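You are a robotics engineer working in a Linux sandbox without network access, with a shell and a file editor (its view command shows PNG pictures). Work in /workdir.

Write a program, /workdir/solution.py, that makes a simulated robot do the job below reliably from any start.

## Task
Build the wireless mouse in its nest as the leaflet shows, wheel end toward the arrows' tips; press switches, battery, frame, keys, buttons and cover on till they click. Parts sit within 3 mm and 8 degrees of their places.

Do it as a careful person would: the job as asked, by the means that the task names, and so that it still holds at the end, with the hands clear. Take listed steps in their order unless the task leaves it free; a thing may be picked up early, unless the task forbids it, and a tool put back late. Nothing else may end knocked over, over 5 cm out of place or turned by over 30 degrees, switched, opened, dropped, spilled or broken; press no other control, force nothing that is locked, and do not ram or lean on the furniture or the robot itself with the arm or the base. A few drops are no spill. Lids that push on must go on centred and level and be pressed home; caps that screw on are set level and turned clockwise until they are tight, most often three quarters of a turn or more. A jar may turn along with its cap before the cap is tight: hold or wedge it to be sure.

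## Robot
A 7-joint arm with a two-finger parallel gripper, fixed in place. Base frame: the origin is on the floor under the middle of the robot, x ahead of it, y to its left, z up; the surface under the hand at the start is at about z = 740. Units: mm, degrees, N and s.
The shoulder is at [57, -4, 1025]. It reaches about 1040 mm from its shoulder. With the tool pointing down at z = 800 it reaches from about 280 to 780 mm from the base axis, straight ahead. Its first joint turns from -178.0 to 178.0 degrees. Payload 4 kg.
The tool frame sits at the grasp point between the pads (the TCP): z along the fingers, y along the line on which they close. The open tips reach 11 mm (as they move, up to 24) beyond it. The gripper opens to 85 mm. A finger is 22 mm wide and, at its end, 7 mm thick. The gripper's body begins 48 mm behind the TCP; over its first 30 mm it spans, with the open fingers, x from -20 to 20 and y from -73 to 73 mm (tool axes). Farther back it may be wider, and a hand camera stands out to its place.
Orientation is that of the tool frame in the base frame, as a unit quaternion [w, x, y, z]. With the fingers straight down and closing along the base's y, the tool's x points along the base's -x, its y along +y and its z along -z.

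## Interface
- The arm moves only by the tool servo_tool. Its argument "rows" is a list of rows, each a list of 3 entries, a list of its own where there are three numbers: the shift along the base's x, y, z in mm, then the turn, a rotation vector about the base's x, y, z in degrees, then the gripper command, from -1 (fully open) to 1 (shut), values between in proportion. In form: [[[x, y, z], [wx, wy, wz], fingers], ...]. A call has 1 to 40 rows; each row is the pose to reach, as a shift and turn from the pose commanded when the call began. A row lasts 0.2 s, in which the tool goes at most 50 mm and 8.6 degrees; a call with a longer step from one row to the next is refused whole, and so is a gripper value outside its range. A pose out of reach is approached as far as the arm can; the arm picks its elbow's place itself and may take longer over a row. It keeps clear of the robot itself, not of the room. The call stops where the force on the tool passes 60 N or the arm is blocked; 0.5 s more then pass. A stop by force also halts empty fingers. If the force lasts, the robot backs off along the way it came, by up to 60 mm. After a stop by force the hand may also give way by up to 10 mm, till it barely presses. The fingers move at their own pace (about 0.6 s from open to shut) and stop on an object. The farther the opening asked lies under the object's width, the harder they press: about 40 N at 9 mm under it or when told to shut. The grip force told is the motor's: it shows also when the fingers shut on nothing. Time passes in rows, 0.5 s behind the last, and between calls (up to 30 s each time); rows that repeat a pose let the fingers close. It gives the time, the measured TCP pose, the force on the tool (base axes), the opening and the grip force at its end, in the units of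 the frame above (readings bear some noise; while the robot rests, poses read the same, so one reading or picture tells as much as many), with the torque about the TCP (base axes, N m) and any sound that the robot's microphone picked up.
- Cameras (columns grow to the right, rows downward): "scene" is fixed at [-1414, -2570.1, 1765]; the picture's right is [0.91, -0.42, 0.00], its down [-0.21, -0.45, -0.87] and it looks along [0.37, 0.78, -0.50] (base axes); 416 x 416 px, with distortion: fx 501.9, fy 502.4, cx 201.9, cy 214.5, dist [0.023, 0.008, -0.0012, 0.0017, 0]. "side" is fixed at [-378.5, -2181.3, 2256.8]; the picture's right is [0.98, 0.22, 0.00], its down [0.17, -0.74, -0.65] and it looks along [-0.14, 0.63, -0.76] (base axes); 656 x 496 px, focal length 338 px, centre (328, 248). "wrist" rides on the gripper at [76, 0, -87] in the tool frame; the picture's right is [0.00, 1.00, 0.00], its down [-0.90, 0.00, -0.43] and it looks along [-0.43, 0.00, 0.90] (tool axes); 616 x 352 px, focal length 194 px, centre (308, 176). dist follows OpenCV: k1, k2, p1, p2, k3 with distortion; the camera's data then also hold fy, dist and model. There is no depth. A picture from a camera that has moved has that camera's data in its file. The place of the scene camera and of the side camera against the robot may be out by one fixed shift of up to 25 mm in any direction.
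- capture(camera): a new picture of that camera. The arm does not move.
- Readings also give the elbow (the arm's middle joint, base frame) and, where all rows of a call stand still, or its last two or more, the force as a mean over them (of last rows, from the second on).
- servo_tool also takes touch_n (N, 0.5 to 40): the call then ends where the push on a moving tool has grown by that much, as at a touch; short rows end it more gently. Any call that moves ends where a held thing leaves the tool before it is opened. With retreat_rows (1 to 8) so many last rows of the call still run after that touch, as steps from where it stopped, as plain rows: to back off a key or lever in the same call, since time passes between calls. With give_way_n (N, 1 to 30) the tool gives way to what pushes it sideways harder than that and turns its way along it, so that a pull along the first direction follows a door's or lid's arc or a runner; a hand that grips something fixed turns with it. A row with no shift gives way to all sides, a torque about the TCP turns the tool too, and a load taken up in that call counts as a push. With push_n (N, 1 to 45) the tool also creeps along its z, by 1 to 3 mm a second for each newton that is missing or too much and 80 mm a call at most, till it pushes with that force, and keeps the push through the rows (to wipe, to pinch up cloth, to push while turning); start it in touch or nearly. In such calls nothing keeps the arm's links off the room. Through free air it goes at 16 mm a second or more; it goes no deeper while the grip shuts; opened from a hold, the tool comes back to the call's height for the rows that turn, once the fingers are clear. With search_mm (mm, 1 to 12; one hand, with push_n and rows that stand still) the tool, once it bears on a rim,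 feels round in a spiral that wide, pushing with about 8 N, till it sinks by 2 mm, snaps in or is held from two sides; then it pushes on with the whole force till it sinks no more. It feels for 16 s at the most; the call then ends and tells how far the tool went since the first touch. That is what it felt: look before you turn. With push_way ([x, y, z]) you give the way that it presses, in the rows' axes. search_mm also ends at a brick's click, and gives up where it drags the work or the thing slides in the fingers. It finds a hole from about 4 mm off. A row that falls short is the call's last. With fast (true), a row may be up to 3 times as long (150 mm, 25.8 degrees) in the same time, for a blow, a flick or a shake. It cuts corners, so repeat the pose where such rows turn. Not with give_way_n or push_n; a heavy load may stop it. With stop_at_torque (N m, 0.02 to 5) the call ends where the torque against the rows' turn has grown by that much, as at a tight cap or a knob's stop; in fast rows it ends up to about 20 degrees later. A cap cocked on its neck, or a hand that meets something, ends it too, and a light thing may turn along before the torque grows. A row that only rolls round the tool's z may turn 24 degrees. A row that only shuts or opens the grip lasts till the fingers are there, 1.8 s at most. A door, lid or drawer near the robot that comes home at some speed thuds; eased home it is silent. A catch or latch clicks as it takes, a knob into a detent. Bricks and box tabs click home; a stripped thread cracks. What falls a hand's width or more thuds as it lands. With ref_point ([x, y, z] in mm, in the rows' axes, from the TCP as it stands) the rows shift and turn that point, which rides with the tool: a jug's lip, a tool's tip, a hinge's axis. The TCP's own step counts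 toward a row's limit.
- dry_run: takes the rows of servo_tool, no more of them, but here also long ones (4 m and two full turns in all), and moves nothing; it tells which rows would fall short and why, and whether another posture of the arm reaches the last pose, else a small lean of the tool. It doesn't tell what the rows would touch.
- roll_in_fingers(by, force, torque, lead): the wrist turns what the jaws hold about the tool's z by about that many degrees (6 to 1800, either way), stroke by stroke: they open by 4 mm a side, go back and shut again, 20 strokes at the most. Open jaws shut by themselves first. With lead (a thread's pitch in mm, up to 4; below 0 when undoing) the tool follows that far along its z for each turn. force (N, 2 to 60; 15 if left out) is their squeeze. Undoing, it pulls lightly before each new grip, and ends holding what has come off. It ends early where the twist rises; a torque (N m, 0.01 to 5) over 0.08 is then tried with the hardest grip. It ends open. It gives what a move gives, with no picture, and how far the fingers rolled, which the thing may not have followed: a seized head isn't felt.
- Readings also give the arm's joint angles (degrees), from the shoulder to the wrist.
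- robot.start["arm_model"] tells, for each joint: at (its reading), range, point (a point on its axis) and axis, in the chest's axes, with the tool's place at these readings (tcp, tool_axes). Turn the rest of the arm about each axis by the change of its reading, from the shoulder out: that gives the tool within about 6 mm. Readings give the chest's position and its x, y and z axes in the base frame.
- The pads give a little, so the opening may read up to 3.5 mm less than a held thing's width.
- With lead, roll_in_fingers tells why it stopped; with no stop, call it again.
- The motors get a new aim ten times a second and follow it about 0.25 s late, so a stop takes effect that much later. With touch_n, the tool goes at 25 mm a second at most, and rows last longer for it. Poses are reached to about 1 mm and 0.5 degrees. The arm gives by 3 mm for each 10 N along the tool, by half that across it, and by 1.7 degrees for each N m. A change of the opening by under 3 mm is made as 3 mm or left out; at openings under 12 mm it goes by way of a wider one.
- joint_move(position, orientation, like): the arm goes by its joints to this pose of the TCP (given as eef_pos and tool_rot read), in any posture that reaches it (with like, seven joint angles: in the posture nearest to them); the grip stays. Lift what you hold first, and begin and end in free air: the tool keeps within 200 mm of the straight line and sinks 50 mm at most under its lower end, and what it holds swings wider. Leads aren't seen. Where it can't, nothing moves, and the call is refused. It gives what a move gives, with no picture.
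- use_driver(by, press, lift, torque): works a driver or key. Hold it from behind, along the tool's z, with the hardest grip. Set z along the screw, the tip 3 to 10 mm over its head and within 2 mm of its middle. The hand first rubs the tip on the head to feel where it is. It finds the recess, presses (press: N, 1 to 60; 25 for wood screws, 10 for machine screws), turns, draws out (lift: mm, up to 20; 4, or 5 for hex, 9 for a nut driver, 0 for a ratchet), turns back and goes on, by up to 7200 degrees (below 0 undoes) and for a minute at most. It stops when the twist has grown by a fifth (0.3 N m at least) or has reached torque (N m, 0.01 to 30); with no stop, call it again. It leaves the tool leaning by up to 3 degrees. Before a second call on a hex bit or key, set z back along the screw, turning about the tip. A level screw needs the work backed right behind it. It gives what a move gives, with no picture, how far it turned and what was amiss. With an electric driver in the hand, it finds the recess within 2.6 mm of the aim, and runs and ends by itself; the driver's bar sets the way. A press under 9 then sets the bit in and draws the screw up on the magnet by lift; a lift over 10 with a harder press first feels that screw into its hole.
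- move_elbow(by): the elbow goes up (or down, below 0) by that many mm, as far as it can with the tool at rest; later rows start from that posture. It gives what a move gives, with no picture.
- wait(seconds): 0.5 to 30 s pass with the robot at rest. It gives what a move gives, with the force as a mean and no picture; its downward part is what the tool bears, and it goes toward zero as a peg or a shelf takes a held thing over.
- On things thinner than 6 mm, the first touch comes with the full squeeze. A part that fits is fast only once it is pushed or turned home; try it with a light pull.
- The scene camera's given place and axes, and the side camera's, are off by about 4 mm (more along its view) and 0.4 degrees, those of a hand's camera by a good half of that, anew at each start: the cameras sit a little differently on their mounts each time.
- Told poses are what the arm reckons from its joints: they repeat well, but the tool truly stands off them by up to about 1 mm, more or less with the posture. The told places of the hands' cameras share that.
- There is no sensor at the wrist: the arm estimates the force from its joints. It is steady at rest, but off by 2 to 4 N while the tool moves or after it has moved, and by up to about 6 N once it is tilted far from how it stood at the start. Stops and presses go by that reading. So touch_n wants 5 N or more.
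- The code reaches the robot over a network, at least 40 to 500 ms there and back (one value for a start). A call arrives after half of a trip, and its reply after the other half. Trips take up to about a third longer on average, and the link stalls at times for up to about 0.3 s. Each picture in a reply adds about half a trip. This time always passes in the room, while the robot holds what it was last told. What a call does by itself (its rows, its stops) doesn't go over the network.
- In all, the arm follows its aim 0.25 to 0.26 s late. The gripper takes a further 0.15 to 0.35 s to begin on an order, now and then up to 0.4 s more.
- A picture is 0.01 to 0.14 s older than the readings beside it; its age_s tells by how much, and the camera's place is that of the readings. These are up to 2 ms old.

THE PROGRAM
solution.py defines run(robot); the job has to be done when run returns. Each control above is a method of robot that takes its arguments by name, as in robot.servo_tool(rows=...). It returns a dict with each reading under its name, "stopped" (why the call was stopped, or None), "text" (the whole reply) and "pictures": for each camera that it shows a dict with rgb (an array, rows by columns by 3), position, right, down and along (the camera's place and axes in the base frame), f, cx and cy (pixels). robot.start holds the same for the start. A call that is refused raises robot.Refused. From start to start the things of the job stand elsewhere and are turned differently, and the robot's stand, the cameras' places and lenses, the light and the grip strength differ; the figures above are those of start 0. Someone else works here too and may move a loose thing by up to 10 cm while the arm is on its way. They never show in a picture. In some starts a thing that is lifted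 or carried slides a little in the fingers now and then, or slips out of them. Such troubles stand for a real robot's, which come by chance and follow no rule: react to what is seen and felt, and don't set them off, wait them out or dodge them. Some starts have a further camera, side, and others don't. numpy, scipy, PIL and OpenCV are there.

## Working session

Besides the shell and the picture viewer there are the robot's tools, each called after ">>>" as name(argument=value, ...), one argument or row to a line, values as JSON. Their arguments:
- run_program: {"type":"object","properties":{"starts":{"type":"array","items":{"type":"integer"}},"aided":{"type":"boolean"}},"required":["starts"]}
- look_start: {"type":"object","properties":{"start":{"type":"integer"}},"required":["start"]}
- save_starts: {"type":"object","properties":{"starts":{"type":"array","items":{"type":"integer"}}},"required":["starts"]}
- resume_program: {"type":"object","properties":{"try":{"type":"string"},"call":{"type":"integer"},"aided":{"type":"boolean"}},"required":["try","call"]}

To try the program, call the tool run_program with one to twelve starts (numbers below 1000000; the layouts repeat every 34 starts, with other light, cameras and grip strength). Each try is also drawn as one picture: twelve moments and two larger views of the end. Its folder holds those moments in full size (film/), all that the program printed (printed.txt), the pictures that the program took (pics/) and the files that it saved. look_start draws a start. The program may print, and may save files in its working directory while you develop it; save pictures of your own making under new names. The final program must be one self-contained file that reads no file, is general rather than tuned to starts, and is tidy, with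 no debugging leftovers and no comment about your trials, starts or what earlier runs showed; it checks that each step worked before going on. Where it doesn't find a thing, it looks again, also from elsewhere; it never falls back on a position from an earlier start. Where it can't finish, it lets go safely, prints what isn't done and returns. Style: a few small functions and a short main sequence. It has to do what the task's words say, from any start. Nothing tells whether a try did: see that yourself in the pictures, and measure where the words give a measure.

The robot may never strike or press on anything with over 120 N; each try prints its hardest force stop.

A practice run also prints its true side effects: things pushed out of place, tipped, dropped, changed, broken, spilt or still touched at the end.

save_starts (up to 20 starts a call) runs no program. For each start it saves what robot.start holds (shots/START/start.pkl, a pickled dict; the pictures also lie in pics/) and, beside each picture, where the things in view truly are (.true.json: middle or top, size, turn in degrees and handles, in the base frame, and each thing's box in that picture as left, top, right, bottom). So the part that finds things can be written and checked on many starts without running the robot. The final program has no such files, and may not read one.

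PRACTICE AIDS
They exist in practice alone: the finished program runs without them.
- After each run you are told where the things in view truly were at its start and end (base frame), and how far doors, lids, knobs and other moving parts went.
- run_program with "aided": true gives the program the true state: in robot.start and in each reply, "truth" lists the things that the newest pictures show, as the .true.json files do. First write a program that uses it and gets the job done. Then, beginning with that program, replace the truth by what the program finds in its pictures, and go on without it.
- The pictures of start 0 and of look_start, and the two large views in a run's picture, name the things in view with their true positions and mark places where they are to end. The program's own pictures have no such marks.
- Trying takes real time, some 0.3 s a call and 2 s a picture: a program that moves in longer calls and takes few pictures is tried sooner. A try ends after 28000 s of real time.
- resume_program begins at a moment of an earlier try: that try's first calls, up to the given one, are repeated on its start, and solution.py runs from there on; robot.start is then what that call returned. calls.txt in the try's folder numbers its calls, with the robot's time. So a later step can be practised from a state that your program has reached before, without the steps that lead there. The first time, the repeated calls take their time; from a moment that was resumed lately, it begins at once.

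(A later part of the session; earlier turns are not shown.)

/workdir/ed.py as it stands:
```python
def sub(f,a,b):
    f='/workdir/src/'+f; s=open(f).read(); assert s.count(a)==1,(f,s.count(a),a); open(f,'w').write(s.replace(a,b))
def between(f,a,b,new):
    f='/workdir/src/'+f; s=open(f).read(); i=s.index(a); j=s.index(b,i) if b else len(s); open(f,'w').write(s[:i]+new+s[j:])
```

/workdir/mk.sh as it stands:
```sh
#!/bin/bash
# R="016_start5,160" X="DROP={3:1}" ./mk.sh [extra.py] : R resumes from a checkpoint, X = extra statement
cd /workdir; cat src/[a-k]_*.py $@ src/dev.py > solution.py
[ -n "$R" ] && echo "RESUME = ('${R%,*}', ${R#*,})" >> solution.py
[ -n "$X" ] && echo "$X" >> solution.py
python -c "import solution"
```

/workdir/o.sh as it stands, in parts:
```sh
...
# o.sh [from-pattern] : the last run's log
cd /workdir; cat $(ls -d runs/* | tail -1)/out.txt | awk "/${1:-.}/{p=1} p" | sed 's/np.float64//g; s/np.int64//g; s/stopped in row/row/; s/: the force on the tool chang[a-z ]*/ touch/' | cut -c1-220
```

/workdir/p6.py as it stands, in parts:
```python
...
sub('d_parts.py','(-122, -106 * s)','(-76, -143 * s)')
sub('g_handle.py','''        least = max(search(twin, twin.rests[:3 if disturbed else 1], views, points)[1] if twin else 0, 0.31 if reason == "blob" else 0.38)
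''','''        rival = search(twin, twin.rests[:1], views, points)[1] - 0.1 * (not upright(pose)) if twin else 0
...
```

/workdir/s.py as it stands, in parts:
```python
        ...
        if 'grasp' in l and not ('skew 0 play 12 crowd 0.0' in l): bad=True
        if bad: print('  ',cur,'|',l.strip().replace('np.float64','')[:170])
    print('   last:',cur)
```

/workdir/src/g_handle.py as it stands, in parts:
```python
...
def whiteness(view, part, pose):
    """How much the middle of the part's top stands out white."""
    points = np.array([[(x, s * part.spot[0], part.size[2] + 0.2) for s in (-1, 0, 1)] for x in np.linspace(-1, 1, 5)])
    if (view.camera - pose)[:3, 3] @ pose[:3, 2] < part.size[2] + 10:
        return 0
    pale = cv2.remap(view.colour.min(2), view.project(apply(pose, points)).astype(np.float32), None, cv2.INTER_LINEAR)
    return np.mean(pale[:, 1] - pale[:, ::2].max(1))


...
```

View /workdir/runs/039_start8/film.png

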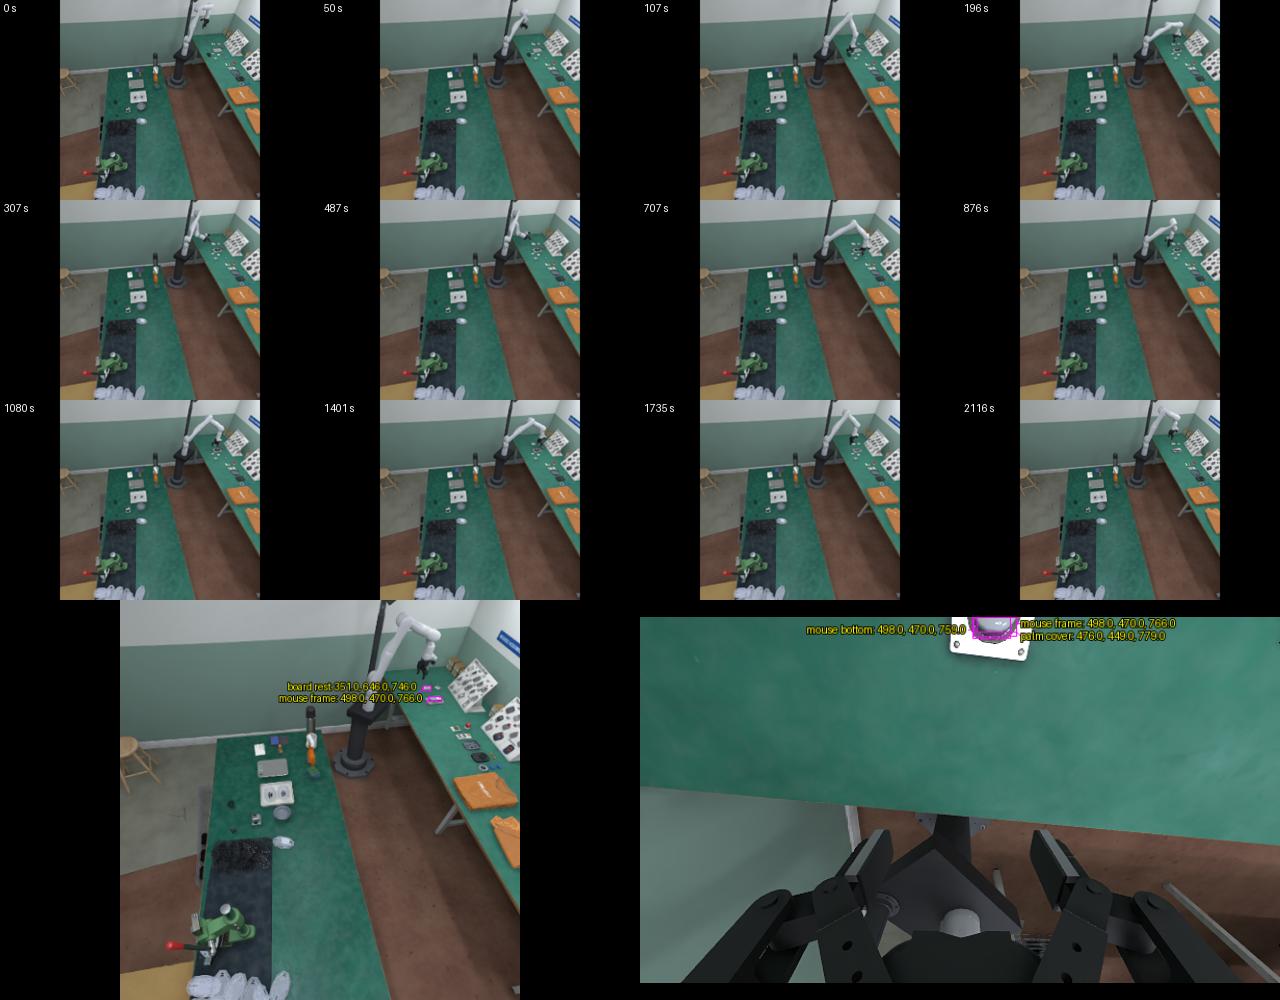

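```bash
cd /workdir && c(){ sed 's/np.float64//g; s/np.int64//g' | cut -c1-200; }; awk '/== switch call 188/{p=1} /== switch call 327/{p=0} p' runs/039_start33/out.txt | c; echo; awk '/== switch call 283/{p=1} /== wheel/{p=0} p' runs/039_start32/out.txt | c; echo;  awk '/== key call 681/{p=1} /== left/{p=0} p' runs/039_start8/out.txt | c
```

```text
== switch call 188
  examine switch blob 1 0.77 True True [ 705.57 -291.68  743.15] 62.62 -0.0 T[-0.8 -0.6  0.2] y-171 t90 z[740.0, 746.0]
  white [0 0]
  grasp skew 0 play 12 crowd 0.0 [709.05  85.93  -0.  ] 12.6
  grip t 366.2 13.0 12.6 [0.01 0.44 0.1 ] hover 0.94 [-0.02 -0.    0.  ]
  spot [ 428.  -392.   740.2] 25 68
  examine switch blob 2 0.64 True True [ 426.69 -391.35  740.2 ] -25.02 1.0 T[-0.3 -0.3 -0.3] y177 t180 z[740.0, 747.0]
  white [0. 0.]
  grasp skew 0 play 12 crowd 0.0 [544.71  21.48  -0.  ] 12.6
  grip t 414.0 13.0 12.6 [-0.32  0.65  0.18] hover 0.95 [0.22 0.   0.18]
  spot [572.  152.  740.2] -25 68
  examine switch blob 2 0.65 True True [573.4  152.24 743.15] -186.28 0.0 T[-0.1 -0.4  0.2] y-172 t90 z[740.0, 746.0]
  white [0.   0.56]
  grasp skew 0 play 12 crowd 0.0 [540.46 -22.58   0.  ] 12.6
  grip t 462.2 13.0 12.6 [ 0.02  0.13 -0.24] hover 0.88 [0.06 0.   0.06]
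  spot [556.  200.  740.2] -25 68
  examine switch blob 2 0.62 True True [554.09 199.43 740.2 ] -181.73 1.0 T[ 0.1 -0.6 -0.3] y-179 t0 z[740.0, 747.0]
  white [0.97 0.  ]
  grasp skew 0 play 12 crowd 0.0 [532.77 -23.72   0.  ] 12.6
  grip t 506.5 13.0 12.6 [ 0.01  0.2  -0.2 ] hover 0.87 [0.04 0.19 0.  ]
  held [ 0.13 -0.25 -0.  ] [-0.02 -0.01 -0.06] 0.68 slid [-0.57 -0.12  0.46] -5.23 0.68 T[-0.1 -0.4  0.4] y0 t1 z[762.0, 769.0]
  held [0.77 0.07 0.  ] [0.   0.   0.12] 0.63 slid [-0.26 -0.16  2.05] 6.04 0.78 T[-0.3 -0.8  1.4] y1 t0 z[783.0, 790.0]
  base [0.16 0.39 0.  ] -0.03 0.59
  DEPTH [0.3  0.63 2.4 ]
    servo [8, 3] [0. 0. 0.] stopped in row 2: it sank and bears again, or [0.8, 0.5, -0.9] 13.0 [('the tool went since the first touch', [-2.6, -0.9, 0.5])]
  NOTE SEARCH [ 1.18 -1.02  2.52] stopped in row 2: it sank and bears again, or is held from two sides; the commanded pose is now the measured one
  held [-0.15  0.06  0.  ] [ 0.   0.  -0.1] 0.6 slid [-0.33  0.1  -0.34] -8.07 0.63 T[-0.  -1.2  0.8] y0 t0 z[782.0, 789.0]
  base [ 0.34 -0.16  0.  ] 0.08 0.69
  DEPTH [-0.05  0.41  2.2 ]
    servo [8, 3] [-1.  -1.2 -0.7]  [1.1, 0.3, 11.8] 13.0 [('the tool went since the first touch', [-1.3, -1.3, -0.3])]
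  NOTE SEARCH [ 1.25 -0.22  2.  ] None
  TROUBLE 288 it won't go into its place t 567.0 in nest [-15.77  31.93  44.6 ]
  spot [604.  -56.  740.2] 0 0.01
  examine switch blob 2 0.66 True True [603.58 -56.86 740.2 ] -3.9 1.0 T[-0.4 -0.9 -0.3] y2 t0 z[740.0, 747.0]
  white [0.94 0.  ]
  grasp skew 0 play 12 crowd 0.0 [546.44   2.06  -0.  ] 12.6
  grip t 595.3 13.0 12.6 [ 0.05  0.25 -0.14] hover 0.9 [0.17 0.06 0.15]
  held [-0.7  -0.13 -0.  ] [-0.01  0.01 -0.07] 0.74 slid [-0.45 -0.12  0.2 ] 6.13 0.72 T[-1.3 -0.1 -0.9] y1 t1 z[763.0, 771.0]
  held [ 0.1  -0.08  0.  ] [-0.01  0.    0.06] 0.65 slid [-0.53 -0.08  1.51] 7.63 0.71 T[ 0.3  0.3 -1.1] y1 t1 z[784.0, 792.0]
  base [ 0.24 -0.11  0.  ] 0.04 0.65
  DEPTH [-0.29  0.64  0.14]
  base [ 0.22 -0.18  0.  ] -0.0 0.65
  SEAT [ 0.5  -0.66  1.56] -0.46 0.77 T[-0.4 -0.8  0.7] y-1 t0 z[761.0, 768.0]
    servo [32] [0. 0. 0.] stopped in row 24: the force on the tool chan [-0.5, -0.5, 4.2] 0.0 [('heard', 'snap')]
  TOP 1.17 [ 1.18  0.04 -0.03] CLICK
  HOME [ 0.09 -0.13 -0.38] -0.31 0.75 T[-0.8 -0.4 -0.3] y-0 t0 z[760.0, 767.0]

== switch call 283
  examine switch blob 1 0.68 True True [662.37 280.62 742.93] -158.8 0.0 T[ 0.1 -0.6 -0.1] y-117 t90 z[740.0, 746.0]
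  white [ 0.68 -0.01]
  grasp skew 0 play 12 crowd 0.0 [652.06 176.16   0.  ] 12.6
  grip t 668.3 12.8 12.6 [0.32 0.05 0.19] hover 0.88 [ 0.17  0.17 -0.24]
  spot [604.   184.   739.98] -25 68
  TROUBLE 298 it slipped out of the fingers t 686.5 in nest [-306.      1.83   51.11]
  changed [(33), (0)]
  examine switch point 2 0.0 False False [593.43 191.15 746.28] -154.64 -0.0 T[-54.1 -40.    3.3] y-61 t90 z[740.0, 746.0]
  examine switch new 2 0.41 False False [596.19 122.22 742.93] -157.41 0.0 T[ -56.  -107.1   -0.1] y-63 t90 z[740.0, 746.0]
  NOTE survey
    elbow [-15.2, 7.2, 48.2, 122.1, -9.7, 41.6, 11.2] [-15.2, 7.2, 48.2, 122.1, -9.7, 41.6, 11.2] [ 0.37 -0.03 -0.06]
  examine switch blob 2 0.76 True True [648.87 223.58 742.93] 87.87 -0.0 T[-0.  -0.9 -0.1] y-178 t90 z[740.0, 746.0]
  white [0 0]
  grasp skew 0 play 12 crowd 0.0 [634.8   66.05   0.  ] 12.6
  grip t 804.0 12.8 12.6 [-0.25 -0.36  0.31] hover 0.92 [0.04 0.06 0.08]
  spot [604.   184.   739.98] -25 68
  TROUBLE 359 it slipped out of the fingers t 818.7 in nest [-306.99    1.53   36.41]
  changed [(27), (12)]
  examine switch blob 2 0.76 True True [590.91 185.8  742.93] -6.18 -0.0 T[ 0.4 -0.6 -0.1] y-0 t90 z[740.0, 746.0]
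  white [0 0]
  grasp skew 0 play 12 crowd 0.0 [573.72 -24.93  -0.  ] 12.6
  grip t 878.5 12.8 12.6 [0.1  0.33 0.11] hover 0.89 [-0.1   0.15 -0.12]
  spot [556.   200.   739.98] -25 68
  TROUBLE 385 it slipped out of the fingers t 882.7 in nest [-309.39  -56.68  111.31]
  changed [(33), (42)]
  examine switch blob 2 0.77 True True [570.7  190.04 739.98] -172.38 1.0 T[-0.3 -1.  -0.5] y-0 t0 z[740.0, 747.0]
  white [0.92 0.  ]
  grasp skew 0 play 12 crowd 0.0 [544.87 -12.78  -0.  ] 12.6
  grip t 916.5 12.8 12.6 [-0.02  0.41 -0.2 ] hover 0.93 [0.04 0.09 0.07]
  held [-0.86 -0.25  0.  ] [-0.02  0.   -0.47] 0.81 slid [-1.75 -0.23  1.07] -1.99 0.81 T[-1.4  0.5 -0.9] y-180 t0 z[763.0, 770.0]
  held [ 0.16 -0.09  0.  ] [-0.    0.   -0.29] 0.79 slid [-0.96 -0.05  1.45] -1.86 0.78 T[ 0.7  0.4 -1. ] y-180 t0 z[784.0, 791.0]
  base [ 0.14 -0.08  0.  ] 0.35 0.64
  DEPTH [0.45 0.53 0.23]
  base [ 0.15 -0.33 -0.  ] 0.04 0.62
  SEAT [ 0.49 -0.94  1.42] -0.41 0.77 T[-0.5 -0.5  0.3] y-179 t0 z[761.0, 768.0]
    servo [32] [0. 0. 0.] stopped in row 24: the force on the tool chan [-0.1, 0.5, 3.4] 0.0 [('heard', 'snap')]
  TOP 1.6 [ 0.56 -0.07  0.2 ] CLICK
  HOME [ 0.3  -0.41  0.1 ] 0.08 0.84 T[ 0.  -0.3 -0. ] y-179 t0 z[760.0, 767.0]

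== key call 681
  examine key blob 1 0.82 True True [381.31 538.52 743.64] -138.08 0.0 T[-0.3  0.5  0.6] y139 t90 z[740.0, 747.0]
  white [ 0.25 -0.07]
  grasp skew 0 play 12 crowd 0.0 [608.89 162.21 -12.  ] 8.6
  grip t 1531.5 9.3 8.6 [-0.58 -0.05  0.21] hover 0.84 [-0.29 -0.08  0.25]
  spot [396.   488.   740.29] -25 68
  TROUBLE 696 it slipped out of the fingers t 1550.1 in nest [-90.32 -78.61  39.11]
  changed [(0), (0)]
  examine key blob 2 0.72 True True [396.28 513.57 743.64] 35.92 -0.0 T[-0.6  0.   0.6] y90 t90 z[740.0, 747.0]
  white [0.   0.23]
  grasp skew 0 play 12 crowd 0.0 [610.15 159.01 -12.  ] 8.6
  grip t 1595.3 9.3 8.6 [ 0.16 -0.05  0.21] hover 0.87 [-0.25 -0.26  0.31]
  spot [380.   472.   740.29] -25 68
  TROUBLE 717 it slipped out of the fingers t 1601.1 in nest [-92.   -95.36 101.41]
  changed [(0), (0)]
  examine key blob 2 0.74 True True [345.12 418.69 744.59] -75.3 -0.0 T[-0.5 -0.1  0.6] y-58 t90 z[740.0, 749.0]
    elbow [87.3, 55.3, 56.6, 92.7, -51.5, 61.3, -124.0] [64.0, 44.1, 13.4, 91.7, -13.1, 45.6, -153.6] [ 0.16 -0.06  0.15]
  white [-0.01 -0.  ]
  grasp skew 0 play 12 crowd 0.0 [ 502.73 -164.13  -12.  ] 6.7
  TROUBLE 740 it has been moved t 1655.7 in nest [ -69.44 -147.82   42.41]
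  changed [(15), (0)]
  examine key blob 2 0.78 True True [271.1  428.98 744.59] -128.44 -0.0 T[-0.2 -0.2  0.6] y-110 t90 z[740.0, 749.0]
  white [-0.16  0.02]
  grasp skew 0 play 12 crowd 0.0 [482.04   8.78 -12.  ] 6.7
  grip t 1704.7 7.2 6.7 [-0.   -0.59 -0.04] hover 0.83 [ 0.6   0.18 -0.1 ]
  spot [380.   440.   740.29] 25 68
  examine key blob 2 0.65 True True [379.57 438.41 740.29] -17.15 1.0 T[-0.4  0.4 -0.2] y-4 t0 z[740.0, 755.0]
  white [1.01 0.  ]
  grasp skew 0 play 12 crowd 0.0 [537.32  19.13  -0.  ] 6.7
  grip t 1752.7 7.2 6.7 [-0.02  0.11 -0.07] hover 0.75 [-0.04 -0.2  -0.12]
  held [0.52 0.18 0.  ] [ 0.01 -0.03  0.5 ] 0.7 slid [-1.25  0.15  2.45] -1.09 0.74 T[ 0.2 -0.1 -0.1] y-1 t3 z[762.0, 778.0]
  held [-0.04  0.08  0.  ] [ 0.01 -0.02 -0.08] 0.67 slid [-1.94  0.02  2.88] -0.53 0.73 T[-0.1  0.8  0.1] y0 t2 z[794.0, 810.0]
  base [0.05 0.39 0.  ] -0.07 0.72
  DEPTH [-0.13  0.03  1.22]
  base [ 0.03 -0.   -0.  ] 0.01 0.7
  SEAT [0.27 0.42 1.47] 2.41 0.74 T[ 0.2 -0.4  0.2] y3 t0 z[771.0, 787.0]
    servo [32] [0. 0. 0.] stopped in row 25: the force on the tool chan [-0.8, 0.6, 3.8] 0.0 [('heard', 'snap')]
  TOP 0.98 [ 0.36  0.31 -0.22] CLICK
  HOME [0.11 0.87 0.07] 2.65 0.77 T[-0.6  0.1 -0.2] y3 t0 z[770.0, 786.0]
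== key call 805
  examine key blob 1 0.83 True True [614.43 106.53 743.64] 8.55 -0.0 T[-0.1  0.7  0.6] y-177 t90 z[740.0, 747.0]
  white [0.21 0.  ]
  grasp skew 0 play 12 crowd 0.0 [583.65  -2.25 -12.  ] 8.6
  grip t 1817.9 9.3 8.6 [ 0.18 -0.19 -0.22] hover 0.84 [-0.12 -0.32 -0.1 ]
  spot [604.    40.   740.29] -25 68
  examine key blob 2 0.65 True True [602.99  40.16 740.29] -204.03 1.0 T[-0.   0.2 -0.2] y-0 t0 z[740.0, 755.0]
  white [0.95 0.  ]
  grasp skew 0 play 12 crowd 0.0 [541.89  62.25   0.  ] 6.7
  grip t 1866.7 7.2 6.7 [-0.49  0.37  0.32] hover 0.79 [0.2  0.33 0.37]
  held [-0.09  0.15  0.  ] [-0.   -0.03  0.59] 0.69 slid [-0.02  0.16 -0.2 ] -0.36 0.7 T[-0.1  0.4 -0.6] y-180 t2 z[762.0, 777.0]
  held [-0.01 -0.16  0.  ] [-0.02 -0.03 -0.19] 0.68 slid [-1.91 -0.11  2.7 ] -1.09 0.76 T[-0.9  0.4 -0.2] y-179 t1 z[794.0, 810.0]
  base [ 0.17 -0.04  0.  ] -0.06 0.7
    servo [6] [0. 0. 0.] stopped in row 9: the force on the tool chang [-0.5, 0.4, 0.3] 6.7 [('heard', 'snap')]
  DEPTH [-0.07  0.25  1.14]
  base [0.15 0.43 0.  ] 0.08 0.63
  SEAT [ 0.04  0.39 -0.58] -1.49 0.65 T[-0.6 -0.  -0.8] y179 t0 z[770.0, 786.0]
```

```bash
cd /workdir && python - <<'E'
from ed import *
sub('g_handle.py','''part.size[2] + 10:
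        return 0
''','''part.size[2] + 10:
        return 0.0
''')
E
X="DROP={k:1 for k in (1,4,6,8,9,10,12,13,14,15,16)}" ./mk.sh
```

```text
(no output)
```

>>> run_program(
  starts=[22,26,36,41,45,49],
  aided=true,
)

```text
start 22: the program ran to its end; ended at 2232 s after 1137 calls; force stops 0; side effects: none; picture: runs/040_start22/film.png
truly, at the start (base frame, mm): mouse bottom middle [235.0, 353.0, 749.0], turned 85.0 degrees; sensor lens middle [515.0, 267.0, 746.0], turned 67.0 degrees; mouse board middle [343.0, 535.0, 757.0], turned -21.0 degrees; micro switch middle [293.0, 669.0, 743.0], turned -64.0 degrees; micro switch middle [372.0, 709.0, 743.0], turned -59.0 degrees; micro switch middle [124.0, 622.0, 743.0], turned 37.0 degrees; battery pack middle [670.0, 429.0, 746.0], turned -83.0 degrees; mouse frame middle [600.0, 394.0, 748.0], turned 52.0 degrees; left mouse button middle [591.0, 148.0, 748.0], turned 52.0 degrees; board rest middle [340.0, 528.0, 746.0], turned -21.0 degrees; wheel stand middle [357.0, 638.0, 750.0], turned -22.0 degrees
truly, at the end (base frame, mm): mouse bottom middle [463.0, 435.0, 759.0], turned -45.0 degrees; mouse board middle [474.0, 446.0, 763.0], turned -45.0 degrees; brass weight middle [427.0, 418.0, 759.0], turned -23.0 degrees; brass weight middle [437.0, 409.0, 759.0], turned -162.0 degrees; brass weight middle [447.0, 399.0, 759.0], turned -91.0 degrees; battery pack middle [448.0, 420.0, 759.0], turned 135.0 degrees; mouse frame middle [463.0, 435.0, 766.0], turned -45.0 degrees; speed key middle [464.0, 436.0, 778.0], turned 135.0 degrees; left mouse button middle [468.0, 464.0, 778.0], turned -46.0 degrees; right mouse button middle [492.0, 440.0, 778.0], turned -44.0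 degrees; palm cover middle [441.0, 413.0, 779.0], turned -46.0 degrees; board rest middle [340.0, 528.0, 746.0], turned -21.0 degrees; wheel stand middle [357.0, 637.0, 750.0], turned -22.0 degrees
The mouse is built.

start 26: the program ran to its end; ended at 1423 s after 706 calls; force stops 0; side effects: none; picture: runs/040_start26/film.png
truly, at the start (base frame, mm): mouse bottom middle [208.0, 505.0, 749.0], turned 84.0 degrees; sensor lens middle [428.0, 808.0, 746.0], turned 113.0 degrees; mouse board middle [309.0, 653.0, 757.0], turned -18.0 degrees; scroll wheel middle [259.0, 737.0, 758.0], turned 72.0 degrees; micro switch middle [378.0, 787.0, 743.0], turned 105.0 degrees; micro switch middle [350.0, 582.0, 743.0], turned -19.0 degrees; battery pack middle [607.0, 393.0, 746.0], turned 1.0 degrees; mouse frame middle [517.0, 410.0, 748.0], turned -45.0 degrees; speed key middle [563.0, 134.0, 743.0], turned 72.0 degrees; left mouse button middle [596.0, 236.0, 748.0], turned -82.0 degrees; right mouse button middle [353.0, 325.0, 748.0], turned 33.0 degrees; palm cover middle [315.0, 425.0, 748.0], turned -128.0 degrees; trackball board middle [763.0, 218.0, 757.0], turned -45.0 degrees
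truly, at the end (base frame, mm): mouse bottom middle [463.0, 505.0, 759.0], turned -45.0 degrees; mouse board middle [474.0, 516.0, 763.0], turned -45.0 degrees; brass weight middle [437.0, 479.0, 759.0], turned 13.0 degrees; brass weight middle [427.0, 489.0, 759.0], turned 88.0 degrees; brass weight middle [482.0, 424.0, 745.0], turned -25.0 degrees; mouse frame middle [517.0, 409.0, 748.0], turned -44.0 degrees; speed key middle [563.0, 134.0, 743.0], turned 72.0 degrees; left mouse button middle [596.0, 236.0, 748.0], turned -82.0 degrees; right mouse button middle [353.0, 325.0, 748.0], turned 33.0 degrees; palm cover middle [315.0, 425.0, 748.0], turned -128.0 degrees; trackball board middle [763.0, 218.0, 757.0], turned -45.0 degrees; board rest middle [763.0, 218.0, 746.0], turned -45.0 degrees
Stopped: no weight is to be seen. Not fitted: weight, battery, frame, key, key, left button, right button, cover

start 36: the program ran to its end; ended at 4144 s after 1836 calls; force stops 0; side effects: none; picture: runs/040_start36/film.png
truly, at the start (base frame, mm): mouse bottom middle [105.0, 421.0, 749.0], turned -142.0 degrees; sensor lens middle [428.0, 511.0, 746.0], turned -40.0 degrees; mouse board middle [247.0, 454.0, 757.0], turned -8.0 degrees; scroll wheel middle [278.0, 623.0, 758.0], turned 57.0 degrees; brass weight middle [294.0, 280.0, 747.0], turned -45.0 degrees; micro switch middle [301.0, 700.0, 743.0], turned 89.0 degrees; micro switch middle [321.0, 554.0, 743.0], turned -143.0 degrees; micro switch middle [385.0, 489.0, 743.0], turned 136.0 degrees; battery pack middle [516.0, 324.0, 746.0], turned 132.0 degrees; mouse frame middle [612.0, 392.0, 748.0], turned 16.0 degrees; left mouse button middle [668.0, 263.0, 748.0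], turned 76.0 degrees; palm cover middle [510.0, 118.0, 748.0], turned 78.0 degrees; board rest middle [246.0, 446.0, 746.0], turned -8.0 degrees; wheel stand middle [278.0, 624.0, 750.0], turned -33.0 degrees; mouse leaflet middle [657.0, 623.0, 873.0], turned -43.0 degrees
truly, at the end (base frame, mm): mouse bottom middle [463.0, 435.0, 759.0], turned -46.0 degrees; mouse board middle [474.0, 446.0, 763.0], turned -46.0 degrees; brass weight middle [427.0, 419.0, 759.0], turned -128.0 degrees; brass weight middle [436.0, 409.0, 759.0], turned 91.0 degrees; brass weight middle [446.0, 399.0, 759.0], turned 149.0 degrees; battery pack middle [448.0, 420.0, 759.0], turned 134.0 degrees; mouse frame middle [463.0, 435.0, 766.0], turned -46.0 degrees; speed key middle [464.0, 436.0, 778.0], turned 134.0 degrees; right mouse button middle [559.0, 190.0, 748.0], turned 53.0 degrees; palm cover middle [510.0, 118.0, 748.0], turned 78.0 degrees; board rest middle [246.0, 446.0, 746.0], turned -8.0 degrees
Stopped: the left button couldn't be fitted: the fingers met something. Not fitted: left button, right button, cover

start 41: the program ran to its end; ended at 2657 s after 1269 calls; force stops 0; side effects: none; picture: runs/040_start41/film.png
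truly, at the start (base frame, mm): mouse bottom middle [473.0, 444.0, 749.0], turned -47.0 degrees; mouse board middle [417.0, 559.0, 757.0], turned -15.0 degrees; scroll wheel middle [301.0, 540.0, 758.0], turned 36.0 degrees; micro switch middle [336.0, 682.0, 743.0], turned 42.0 degrees; mouse frame middle [626.0, 151.0, 748.0], turned 128.0 degrees; left mouse button middle [719.0, 88.0, 748.0], turned 124.0 degrees; right mouse button middle [741.0, 321.0, 748.0], turned -136.0 degrees; palm cover middle [463.0, 179.0, 748.0], turned -141.0 degrees; wheel stand middle [302.0, 540.0, 750.0], turned -54.0 degrees; board rest middle [415.0, 551.0, 746.0], turned -15.0 degrees
truly, at the end (base frame, mm): mouse bottom middle [534.0, 364.0, 759.0], turned -44.0 degrees; mouse board middle [544.0, 375.0, 763.0], turned -44.0 degrees; brass weight middle [500.0, 347.0, 760.0], turned 89.0 degrees; brass weight middle [509.0, 335.0, 761.0], turned 132.0 degrees; battery pack middle [519.0, 349.0, 759.0], turned 136.0 degrees; mouse frame middle [547.0, 349.0, 768.0], turned -45.0 degrees; speed key middle [550.0, 347.0, 780.0], turned -45.0 degrees; left mouse button middle [521.0, 319.0, 770.0], turned -44.0 degrees; palm cover middle [463.0, 179.0, 748.0], turned -141.0 degrees; board rest middle [415.0, 551.0, 746.0], turned -15.0 degrees; wheel stand middle [302.0, 540.0, 750.0], turned -54.0 degrees
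Stopped: no left button is to be seen. Not fitted: left button, right button, cover

start 45: the program ran to its end; ended at 2626 s after 1261 calls; force stops 0; side effects: none; picture: runs/040_start45/film.png
truly, at the start (base frame, mm): mouse bottom middle [467.0, 232.0, 749.0], turned 72.0 degrees; sensor lens middle [572.0, 45.0, 746.0], turned -85.0 degrees; mouse board middle [428.0, 60.0, 757.0], turned -63.0 degrees; scroll wheel middle [606.0, 112.0, 758.0], turned 23.0 degrees; brass weight middle [592.0, -272.0, 747.0], turned -101.0 degrees; brass weight middle [398.0, -330.0, 747.0], turned -91.0 degrees; brass weight middle [612.0, -227.0, 747.0], turned -55.0 degrees; battery pack middle [509.0, -285.0, 746.0], turned -104.0 degrees; mouse frame middle [409.0, -63.0, 748.0], turned 129.0 degrees; speed key middle [710.0, -489.0, 743.0], turned 77.0 degrees; speed key middle [503.0, -501.0, 743.0], turned -67.0 degrees; left mouse button middle [651.0, -279.0, 748.0], turned 149.0 degrees; right mouse button middle [693.0, -404.0, 748.0], turned -93.0 degrees; palm cover middle [534.0, -413.0, 748.0], turned 0.0 degrees; board rest middle [421.0, 56.0, 746.0], turned -63.0 degrees; wheel stand middle [606.0, 112.0, 750.0], turned -67.0 degrees
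truly, at the end (base frame, mm): mouse bottom middle [585.0, -120.0, 759.0], turned -90.0 degrees; scroll wheel middle [618.0, -120.0, 766.0], turned -180.0 degrees; brass weight middle [548.0, -120.0, 759.0], turned 172.0 degrees; brass weight middle [548.0, -134.0, 759.0], turned -134.0 degrees; battery pack middle [563.0, -120.0, 759.0], turned 90.0 degrees; mouse frame middle [585.0, -120.0, 766.0], turned -90.0 degrees; speed key middle [587.0, -120.0, 778.0], turned -90.0 degrees; speed key middle [598.0, -120.0, 778.0], turned 90.0 degrees; left mouse button middle [609.0, -103.0, 778.0], turned -91.0 degrees; right mouse button middle [609.0, -137.0, 778.0], turned -89.0 degrees; palm cover middle [554.0, -120.0, 779.0], turned -91.0 degrees; board rest middle [421.0, 56.0, 746.0], turned -63.0 degrees; wheel stand middle [606.0, 112.0, 750.0], turned -67.0 degrees; mouse leaflet middle [831.0, -118.0, 873.0], turned -88.0 degrees
The mouse is built.

start 49: the program ran to its end; ended at 4192 s after 1938 calls; force stops 0; side effects: none; picture: runs/040_start49/film.png
truly, at the start (base frame, mm): mouse bottom middle [500.0, 136.0, 749.0], turned -90.0 degrees; mouse board middle [576.0, 261.0, 757.0], turned -55.0 degrees; scroll wheel middle [666.0, 349.0, 758.0], turned 20.0 degrees; brass weight middle [479.0, -74.0, 747.0], turned -63.0 degrees; micro switch middle [416.0, 191.0, 743.0], turned 75.0 degrees; battery pack middle [412.0, -173.0, 746.0], turned -66.0 degrees; mouse frame middle [353.0, 79.0, 748.0], turned -72.0 degrees; speed key middle [462.0, -173.0, 743.0], turned -141.0 degrees; left mouse button middle [442.0, -342.0, 748.0], turned 84.0 degrees; right mouse button middle [305.0, -149.0, 748.0], turned 102.0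 degrees; palm cover middle [570.0, -120.0, 748.0], turned -162.0 degrees; trackball board middle [544.0, -385.0, 757.0], turned -90.0 degrees; board rest middle [544.0, -385.0, 746.0], turned -90.0 degrees; encoder roller middle [527.0, -491.0, 753.0], turned 180.0 degrees; red ball middle [649.0, -385.0, 765.0], turned -90.0 degrees; encoder roller middle [569.0, -491.0, 753.0], turned 180.0 degrees
truly, at the end (base frame, mm): mouse bottom middle [534.0, 29.0, 759.0], turned -90.0 degrees; sensor lens middle [531.0, 29.0, 759.0], turned -90.0 degrees; mouse board middle [550.0, 29.0, 763.0], turned -90.0 degrees; scroll wheel middle [568.0, 30.0, 766.0], turned -180.0 degrees; brass weight middle [498.0, 43.0, 759.0], turned -156.0 degrees; brass weight middle [498.0, 15.0, 759.0], turned 26.0 degrees; brass weight middle [497.0, 29.0, 759.0], turned -9.0 degrees; micro switch middle [567.0, 46.0, 763.0], turned -91.0 degrees; micro switch middle [545.0, 29.0, 763.0], turned 91.0 degrees; micro switch middle [567.0, 13.0, 763.0], turned 91.0 degrees; mouse frame middle [353.0, 79.0, 748.0], turned -72.0 degrees; speed key middle [462.0, -173.0, 743.0], turned -141.0 degrees; left mouse button middle [442.0, -342.0, 748.0], turned 84.0 degrees; right mouse button middle [305.0, -149.0, 748.0], turned 102.0 degrees; palm cover middle [570.0, -120.0, 748.0], turned -162.0 degrees; board rest middle [570.0, 257.0, 746.0], turned -55.0 degrees
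Stopped: the battery couldn't be fitted: it couldn't be brought into a position to take it. Not fitted: battery, frame, key, key, left button, right button, cover
```

```bash
cd /workdir; c(){ sed 's/np.float64//g; s/np.int64//g' | cut -c1-190; }; awk '/== weight/{n++} n>=3' runs/040_start26/out.txt | c; echo ======; awk '/== battery/{p=1} p' runs/040_start49/out.txt | c | head -60
```

```text
== weight call 606
  examine weight blob 1 0.57 True True [676.79 249.99 740.27] -49.45 1.0 T[-0.2 -0.   0.2] y-15 t0 z[740.0, 754.0]
  grasp skew 0 play 12 crowd 0.0 [668.38 -11.47   0.  ] 9.8
  grip t 1261.4 9.9 9.8 [-0.26  0.49 -0.01] hover 0.74 [0.17 0.08 0.15]
  held [-0.2   0.03  0.  ] [ 0.   -0.01 -0.02] 0.62 slid [-0.78  0.    0.28] -4.19 0.76 T[0.  0.3 0.3] y45 t0 z[762.0, 776.0]
  TROUBLE 618 DROPPED t 1270.3 in nest [ 25.46 -39.12  78.33]
  changed [(0), (0)]
  examine weight point 2 0.39 False False [459.36 459.42 745.07] -156.37 0.0 T[ 16.  -22.3 -13.9] y-169 t0 z[752.0, 766.0]
  examine weight new 2 0.57 False False [475.87 522.08 745.07] -134.64 0.0 T[ 34.   38.2 -13.9] y-148 t0 z[752.0, 766.0]
  NOTE survey
  NOTE survey
  examine weight point 2 0.39 False False [446.57 453.58 745.07] 24.87 -0.0 T[ 15.8 -22.5 -13.9] y12 t0 z[752.0, 766.0]
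  examine weight new 2 0.64 False False [475.67 522.06 745.07] -133.99 -0.0 T[ 33.9  38.1 -13.9] y-147 t0 z[752.0, 766.0]
  examine weight point 2 0.02 False False [373.61 571.53 745.07] 0.14 -0.0 T[-46.5  82.6 -13.9] y-88 t0 z[752.0, 766.0]
  examine weight new 2 0.42 False False [317.68 635.29 745.07] 71.17 0.0 T[-107.1  152.8  -13.9] y-17 t0 z[752.0, 766.0]
  examine weight point 2 0.44 False False [472.15 495.95 745.07] 42.08 0.0 T[ 40.3  21.6 -13.9] y29 t0 z[752.0, 766.0]
  examine weight new 2 0.61 False False [460.77 505.17 745.07] 47.61 -0.0 T[ 28.4  31.3 -13.9] y35 t0 z[752.0, 766.0]
  examine weight point 2 0.01 False False [414.24 381.89 745.07] 86.92 0.0 T-
  examine weight new 2 0.43 False False [447.01 429.58 745.07] -125.12 -0.0 T-
GAVE UP no weight is to be seen
======
== battery call 665
  examine battery blob 1 0.67 True True [ 411.99 -173.35  740.15] -245.74 1.0 T[-0.  -0.3  0.4] y-180 t0 z[740.0, 753.0]
  white [0.98 0.   0.   0.  ]
  grasp skew 0 play 12 crowd 0.0 [392.27  50.48  -0.  ] 35.2
  grip t 1372.6 36.1 35.2 [-0.59 -0.21  0.14] hover 0.83 [-0.32 -0.05 -0.29]
  held [ 0.02 -0.01  0.01] [-0.   -0.02 -0.08] 0.75 slid [-1.22  0.06  1.97] 0.42 0.81 T[ 0.3 -0.4  0.8] y0 t0 z[762.0, 775.0]
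  TROUBLE 677 DROPPED t 1380.5 in nest [-8.66 28.83 78.05]
  changed [(9), (51)]
  examine battery blob 2 0.75 True True [515.84 113.83 752.65] -193.38 -1.0 T[-0.2 -0.2  0.4] y-0 t180 z[740.0, 753.0]
  white [ 0.   -0.09 -0.07 -0.13]
  grasp skew 0 play 12 crowd 0.0 [475.7  -27.03   0.  ] 12.6
  grip t 1420.0 12.9 12.6 [-0.2  -0.39 -0.59] hover 0.78 [0.23 0.06 0.51]
  spot [508.   312.   740.15] -25 68
  examine battery blob 2 0.57 True True [523.13 314.68 752.65] 10.24 -1.0 T[0.1 0.7 0.4] y-180 t180 z[740.0, 753.0]
  white [ 0.   -0.12 -0.05 -0.03]
  grasp skew 0 play 12 crowd 0.0 [565.97 -23.69   0.  ] 12.6
  grip t 1479.6 12.9 12.6 [ 0.12 -0.19 -0.01] hover 0.82 [-0.09 -0.06 -0.01]
  spot [476.   360.   740.15] -25 68
  examine battery blob 2 0.59 True True [490.76 364.8  752.65] 15.67 -1.0 T[-0.2 -0.2  0.4] y180 t180 z[740.0, 753.0]
  white [ 0.   -0.12 -0.04 -0.04]
  grasp skew 0 play 12 crowd 0.0 [570.49 -24.32   0.  ] 12.6
  grip t 1538.9 13.2 12.6 [0.11 0.15 0.09] hover 0.79 [0.06 0.04 0.09]
  spot [588.   392.   740.15] -25 68
  examine battery blob 2 0.63 True True [602.51 395.54 752.65] -168.49 -1.0 T[-0.5  0.5  0.4] y-0 t180 z[740.0, 753.0]
  white [ 0.   -0.01 -0.06 -0.15]
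  grasp skew 0 play 12 crowd 0.0 [677.41 -24.35   0.  ] 12.6
  grip t 1594.2 12.9 12.6 [ 0.3  -0.1  -0.39] hover 0.73 [0.25 0.   0.31]
  spot [508.   312.   740.15] -25 68
  examine battery blob 2 0.6 True True [522.72 315.11 752.65] 9.96 -1.0 T[-0.3  0.1  0.4] y180 t180 z[740.0, 753.0]
  white [ 0.   -0.1  -0.03 -0.04]
  grasp skew 0 play 12 crowd 0.0 [565.86 -24.02  -0.  ] 12.6
  grip t 1653.3 13.2 12.6 [-0.01 -0.85 -0.2 ] hover 0.78 [ 0.2  -0.06  0.29]
  spot [476.   360.   740.15] -25 68
  TROUBLE 808 it couldn't be brought into a position to take it t 1682.3 in nest [-304.77  -98.17  120.24]
  changed [(0), (45)]
  examine battery point 2 0.02 False False [428.38 334.61 752.65] -9.84 -1.0 T[-61.6 -29.4   0.4] y154 t180 z[740.0, 753.0]
  examine battery new 2 0.67 True True [490.1  364.08 752.65] -164.23 -1.0 T[0.1 0.1 0.4] y-0 t180 z[740.0, 753.0]
  white [ 0.   -0.02 -0.02 -0.11]
  grasp skew 0 play 12 crowd 0.0 [569.53 -24.2   -0.  ] 12.6
  grip t 1724.7 13.2 12.6 [-0.16 -0.34 -0.39] hover 0.85 [ 0.07 -0.02  0.11]
  spot [588.   376.   740.15] -25 68
  examine battery blob 2 0.59 True True [602.57 379.23 752.65] -169.55 -1.0 T[-0.4  0.2  0.4] y-1 t180 z[740.0, 753.0]
  white [ 0.   -0.04 -0.06 -0.12]
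  grasp skew 0 play 12 crowd 0.0 [667.99 -24.27   0.  ] 12.6
  grip t 1780.8 13.2 12.6 [-0.34  0.7   0.34] hover 0.82 [0.15 0.02 0.24]
  spot [508.   312.   740.15] -25 68
  examine battery blob 2 0.61 True True [523.23 314.69 752.65] -170.38 -1.0 T[ 0.2 -0.3  0.4] y-0 t180 z[740.0, 753.0]
  white [ 0.   -0.04 -0.04 -0.13]
  grasp skew 0 play 12 crowd 0.0 [566.02 -24.29  -0.  ] 12.6
  grip t 1837.6 13.2 12.6 [ 0.23 -0.05  0.  ] hover 0.76 [-0.08 -0.05  0.1 ]
  spot [476.   360.   740.15] -25 68
  examine battery blob 2 0.56 True True [490.6  364.54 752.65] 15.65 -1.0 T[-0.4  0.5  0.4] y180 t180 z[740.0, 753.0]
  white [ 0.   -0.12 -0.05 -0.03]
  grasp skew 0 play 12 crowd 0.0 [570.21 -24.32  -0.  ] 12.6
  grip t 1895.7 13.2 12.6 [ 0.27  0.08 -0.17] hover 0.78 [-0.09 -0.03  0.03]
  spot [588.   376.   740.15] -25 68
  examine battery blob 2 0.65 True True [602.73 379.81 752.65] 10.49 -1.0 T[-0.3 -0.2  0.4] y179 t180 z[740.0, 753.0]
  white [ 0.   -0.13 -0.06 -0.01]
  grasp skew 0 play 12 crowd 0.0 [668.45 -24.26  -0.  ] 12.6
  grip t 1951.2 13.2 12.6 [-0.21 -0.25 -0.14] hover 0.76 [0.47 0.05 0.45]
```

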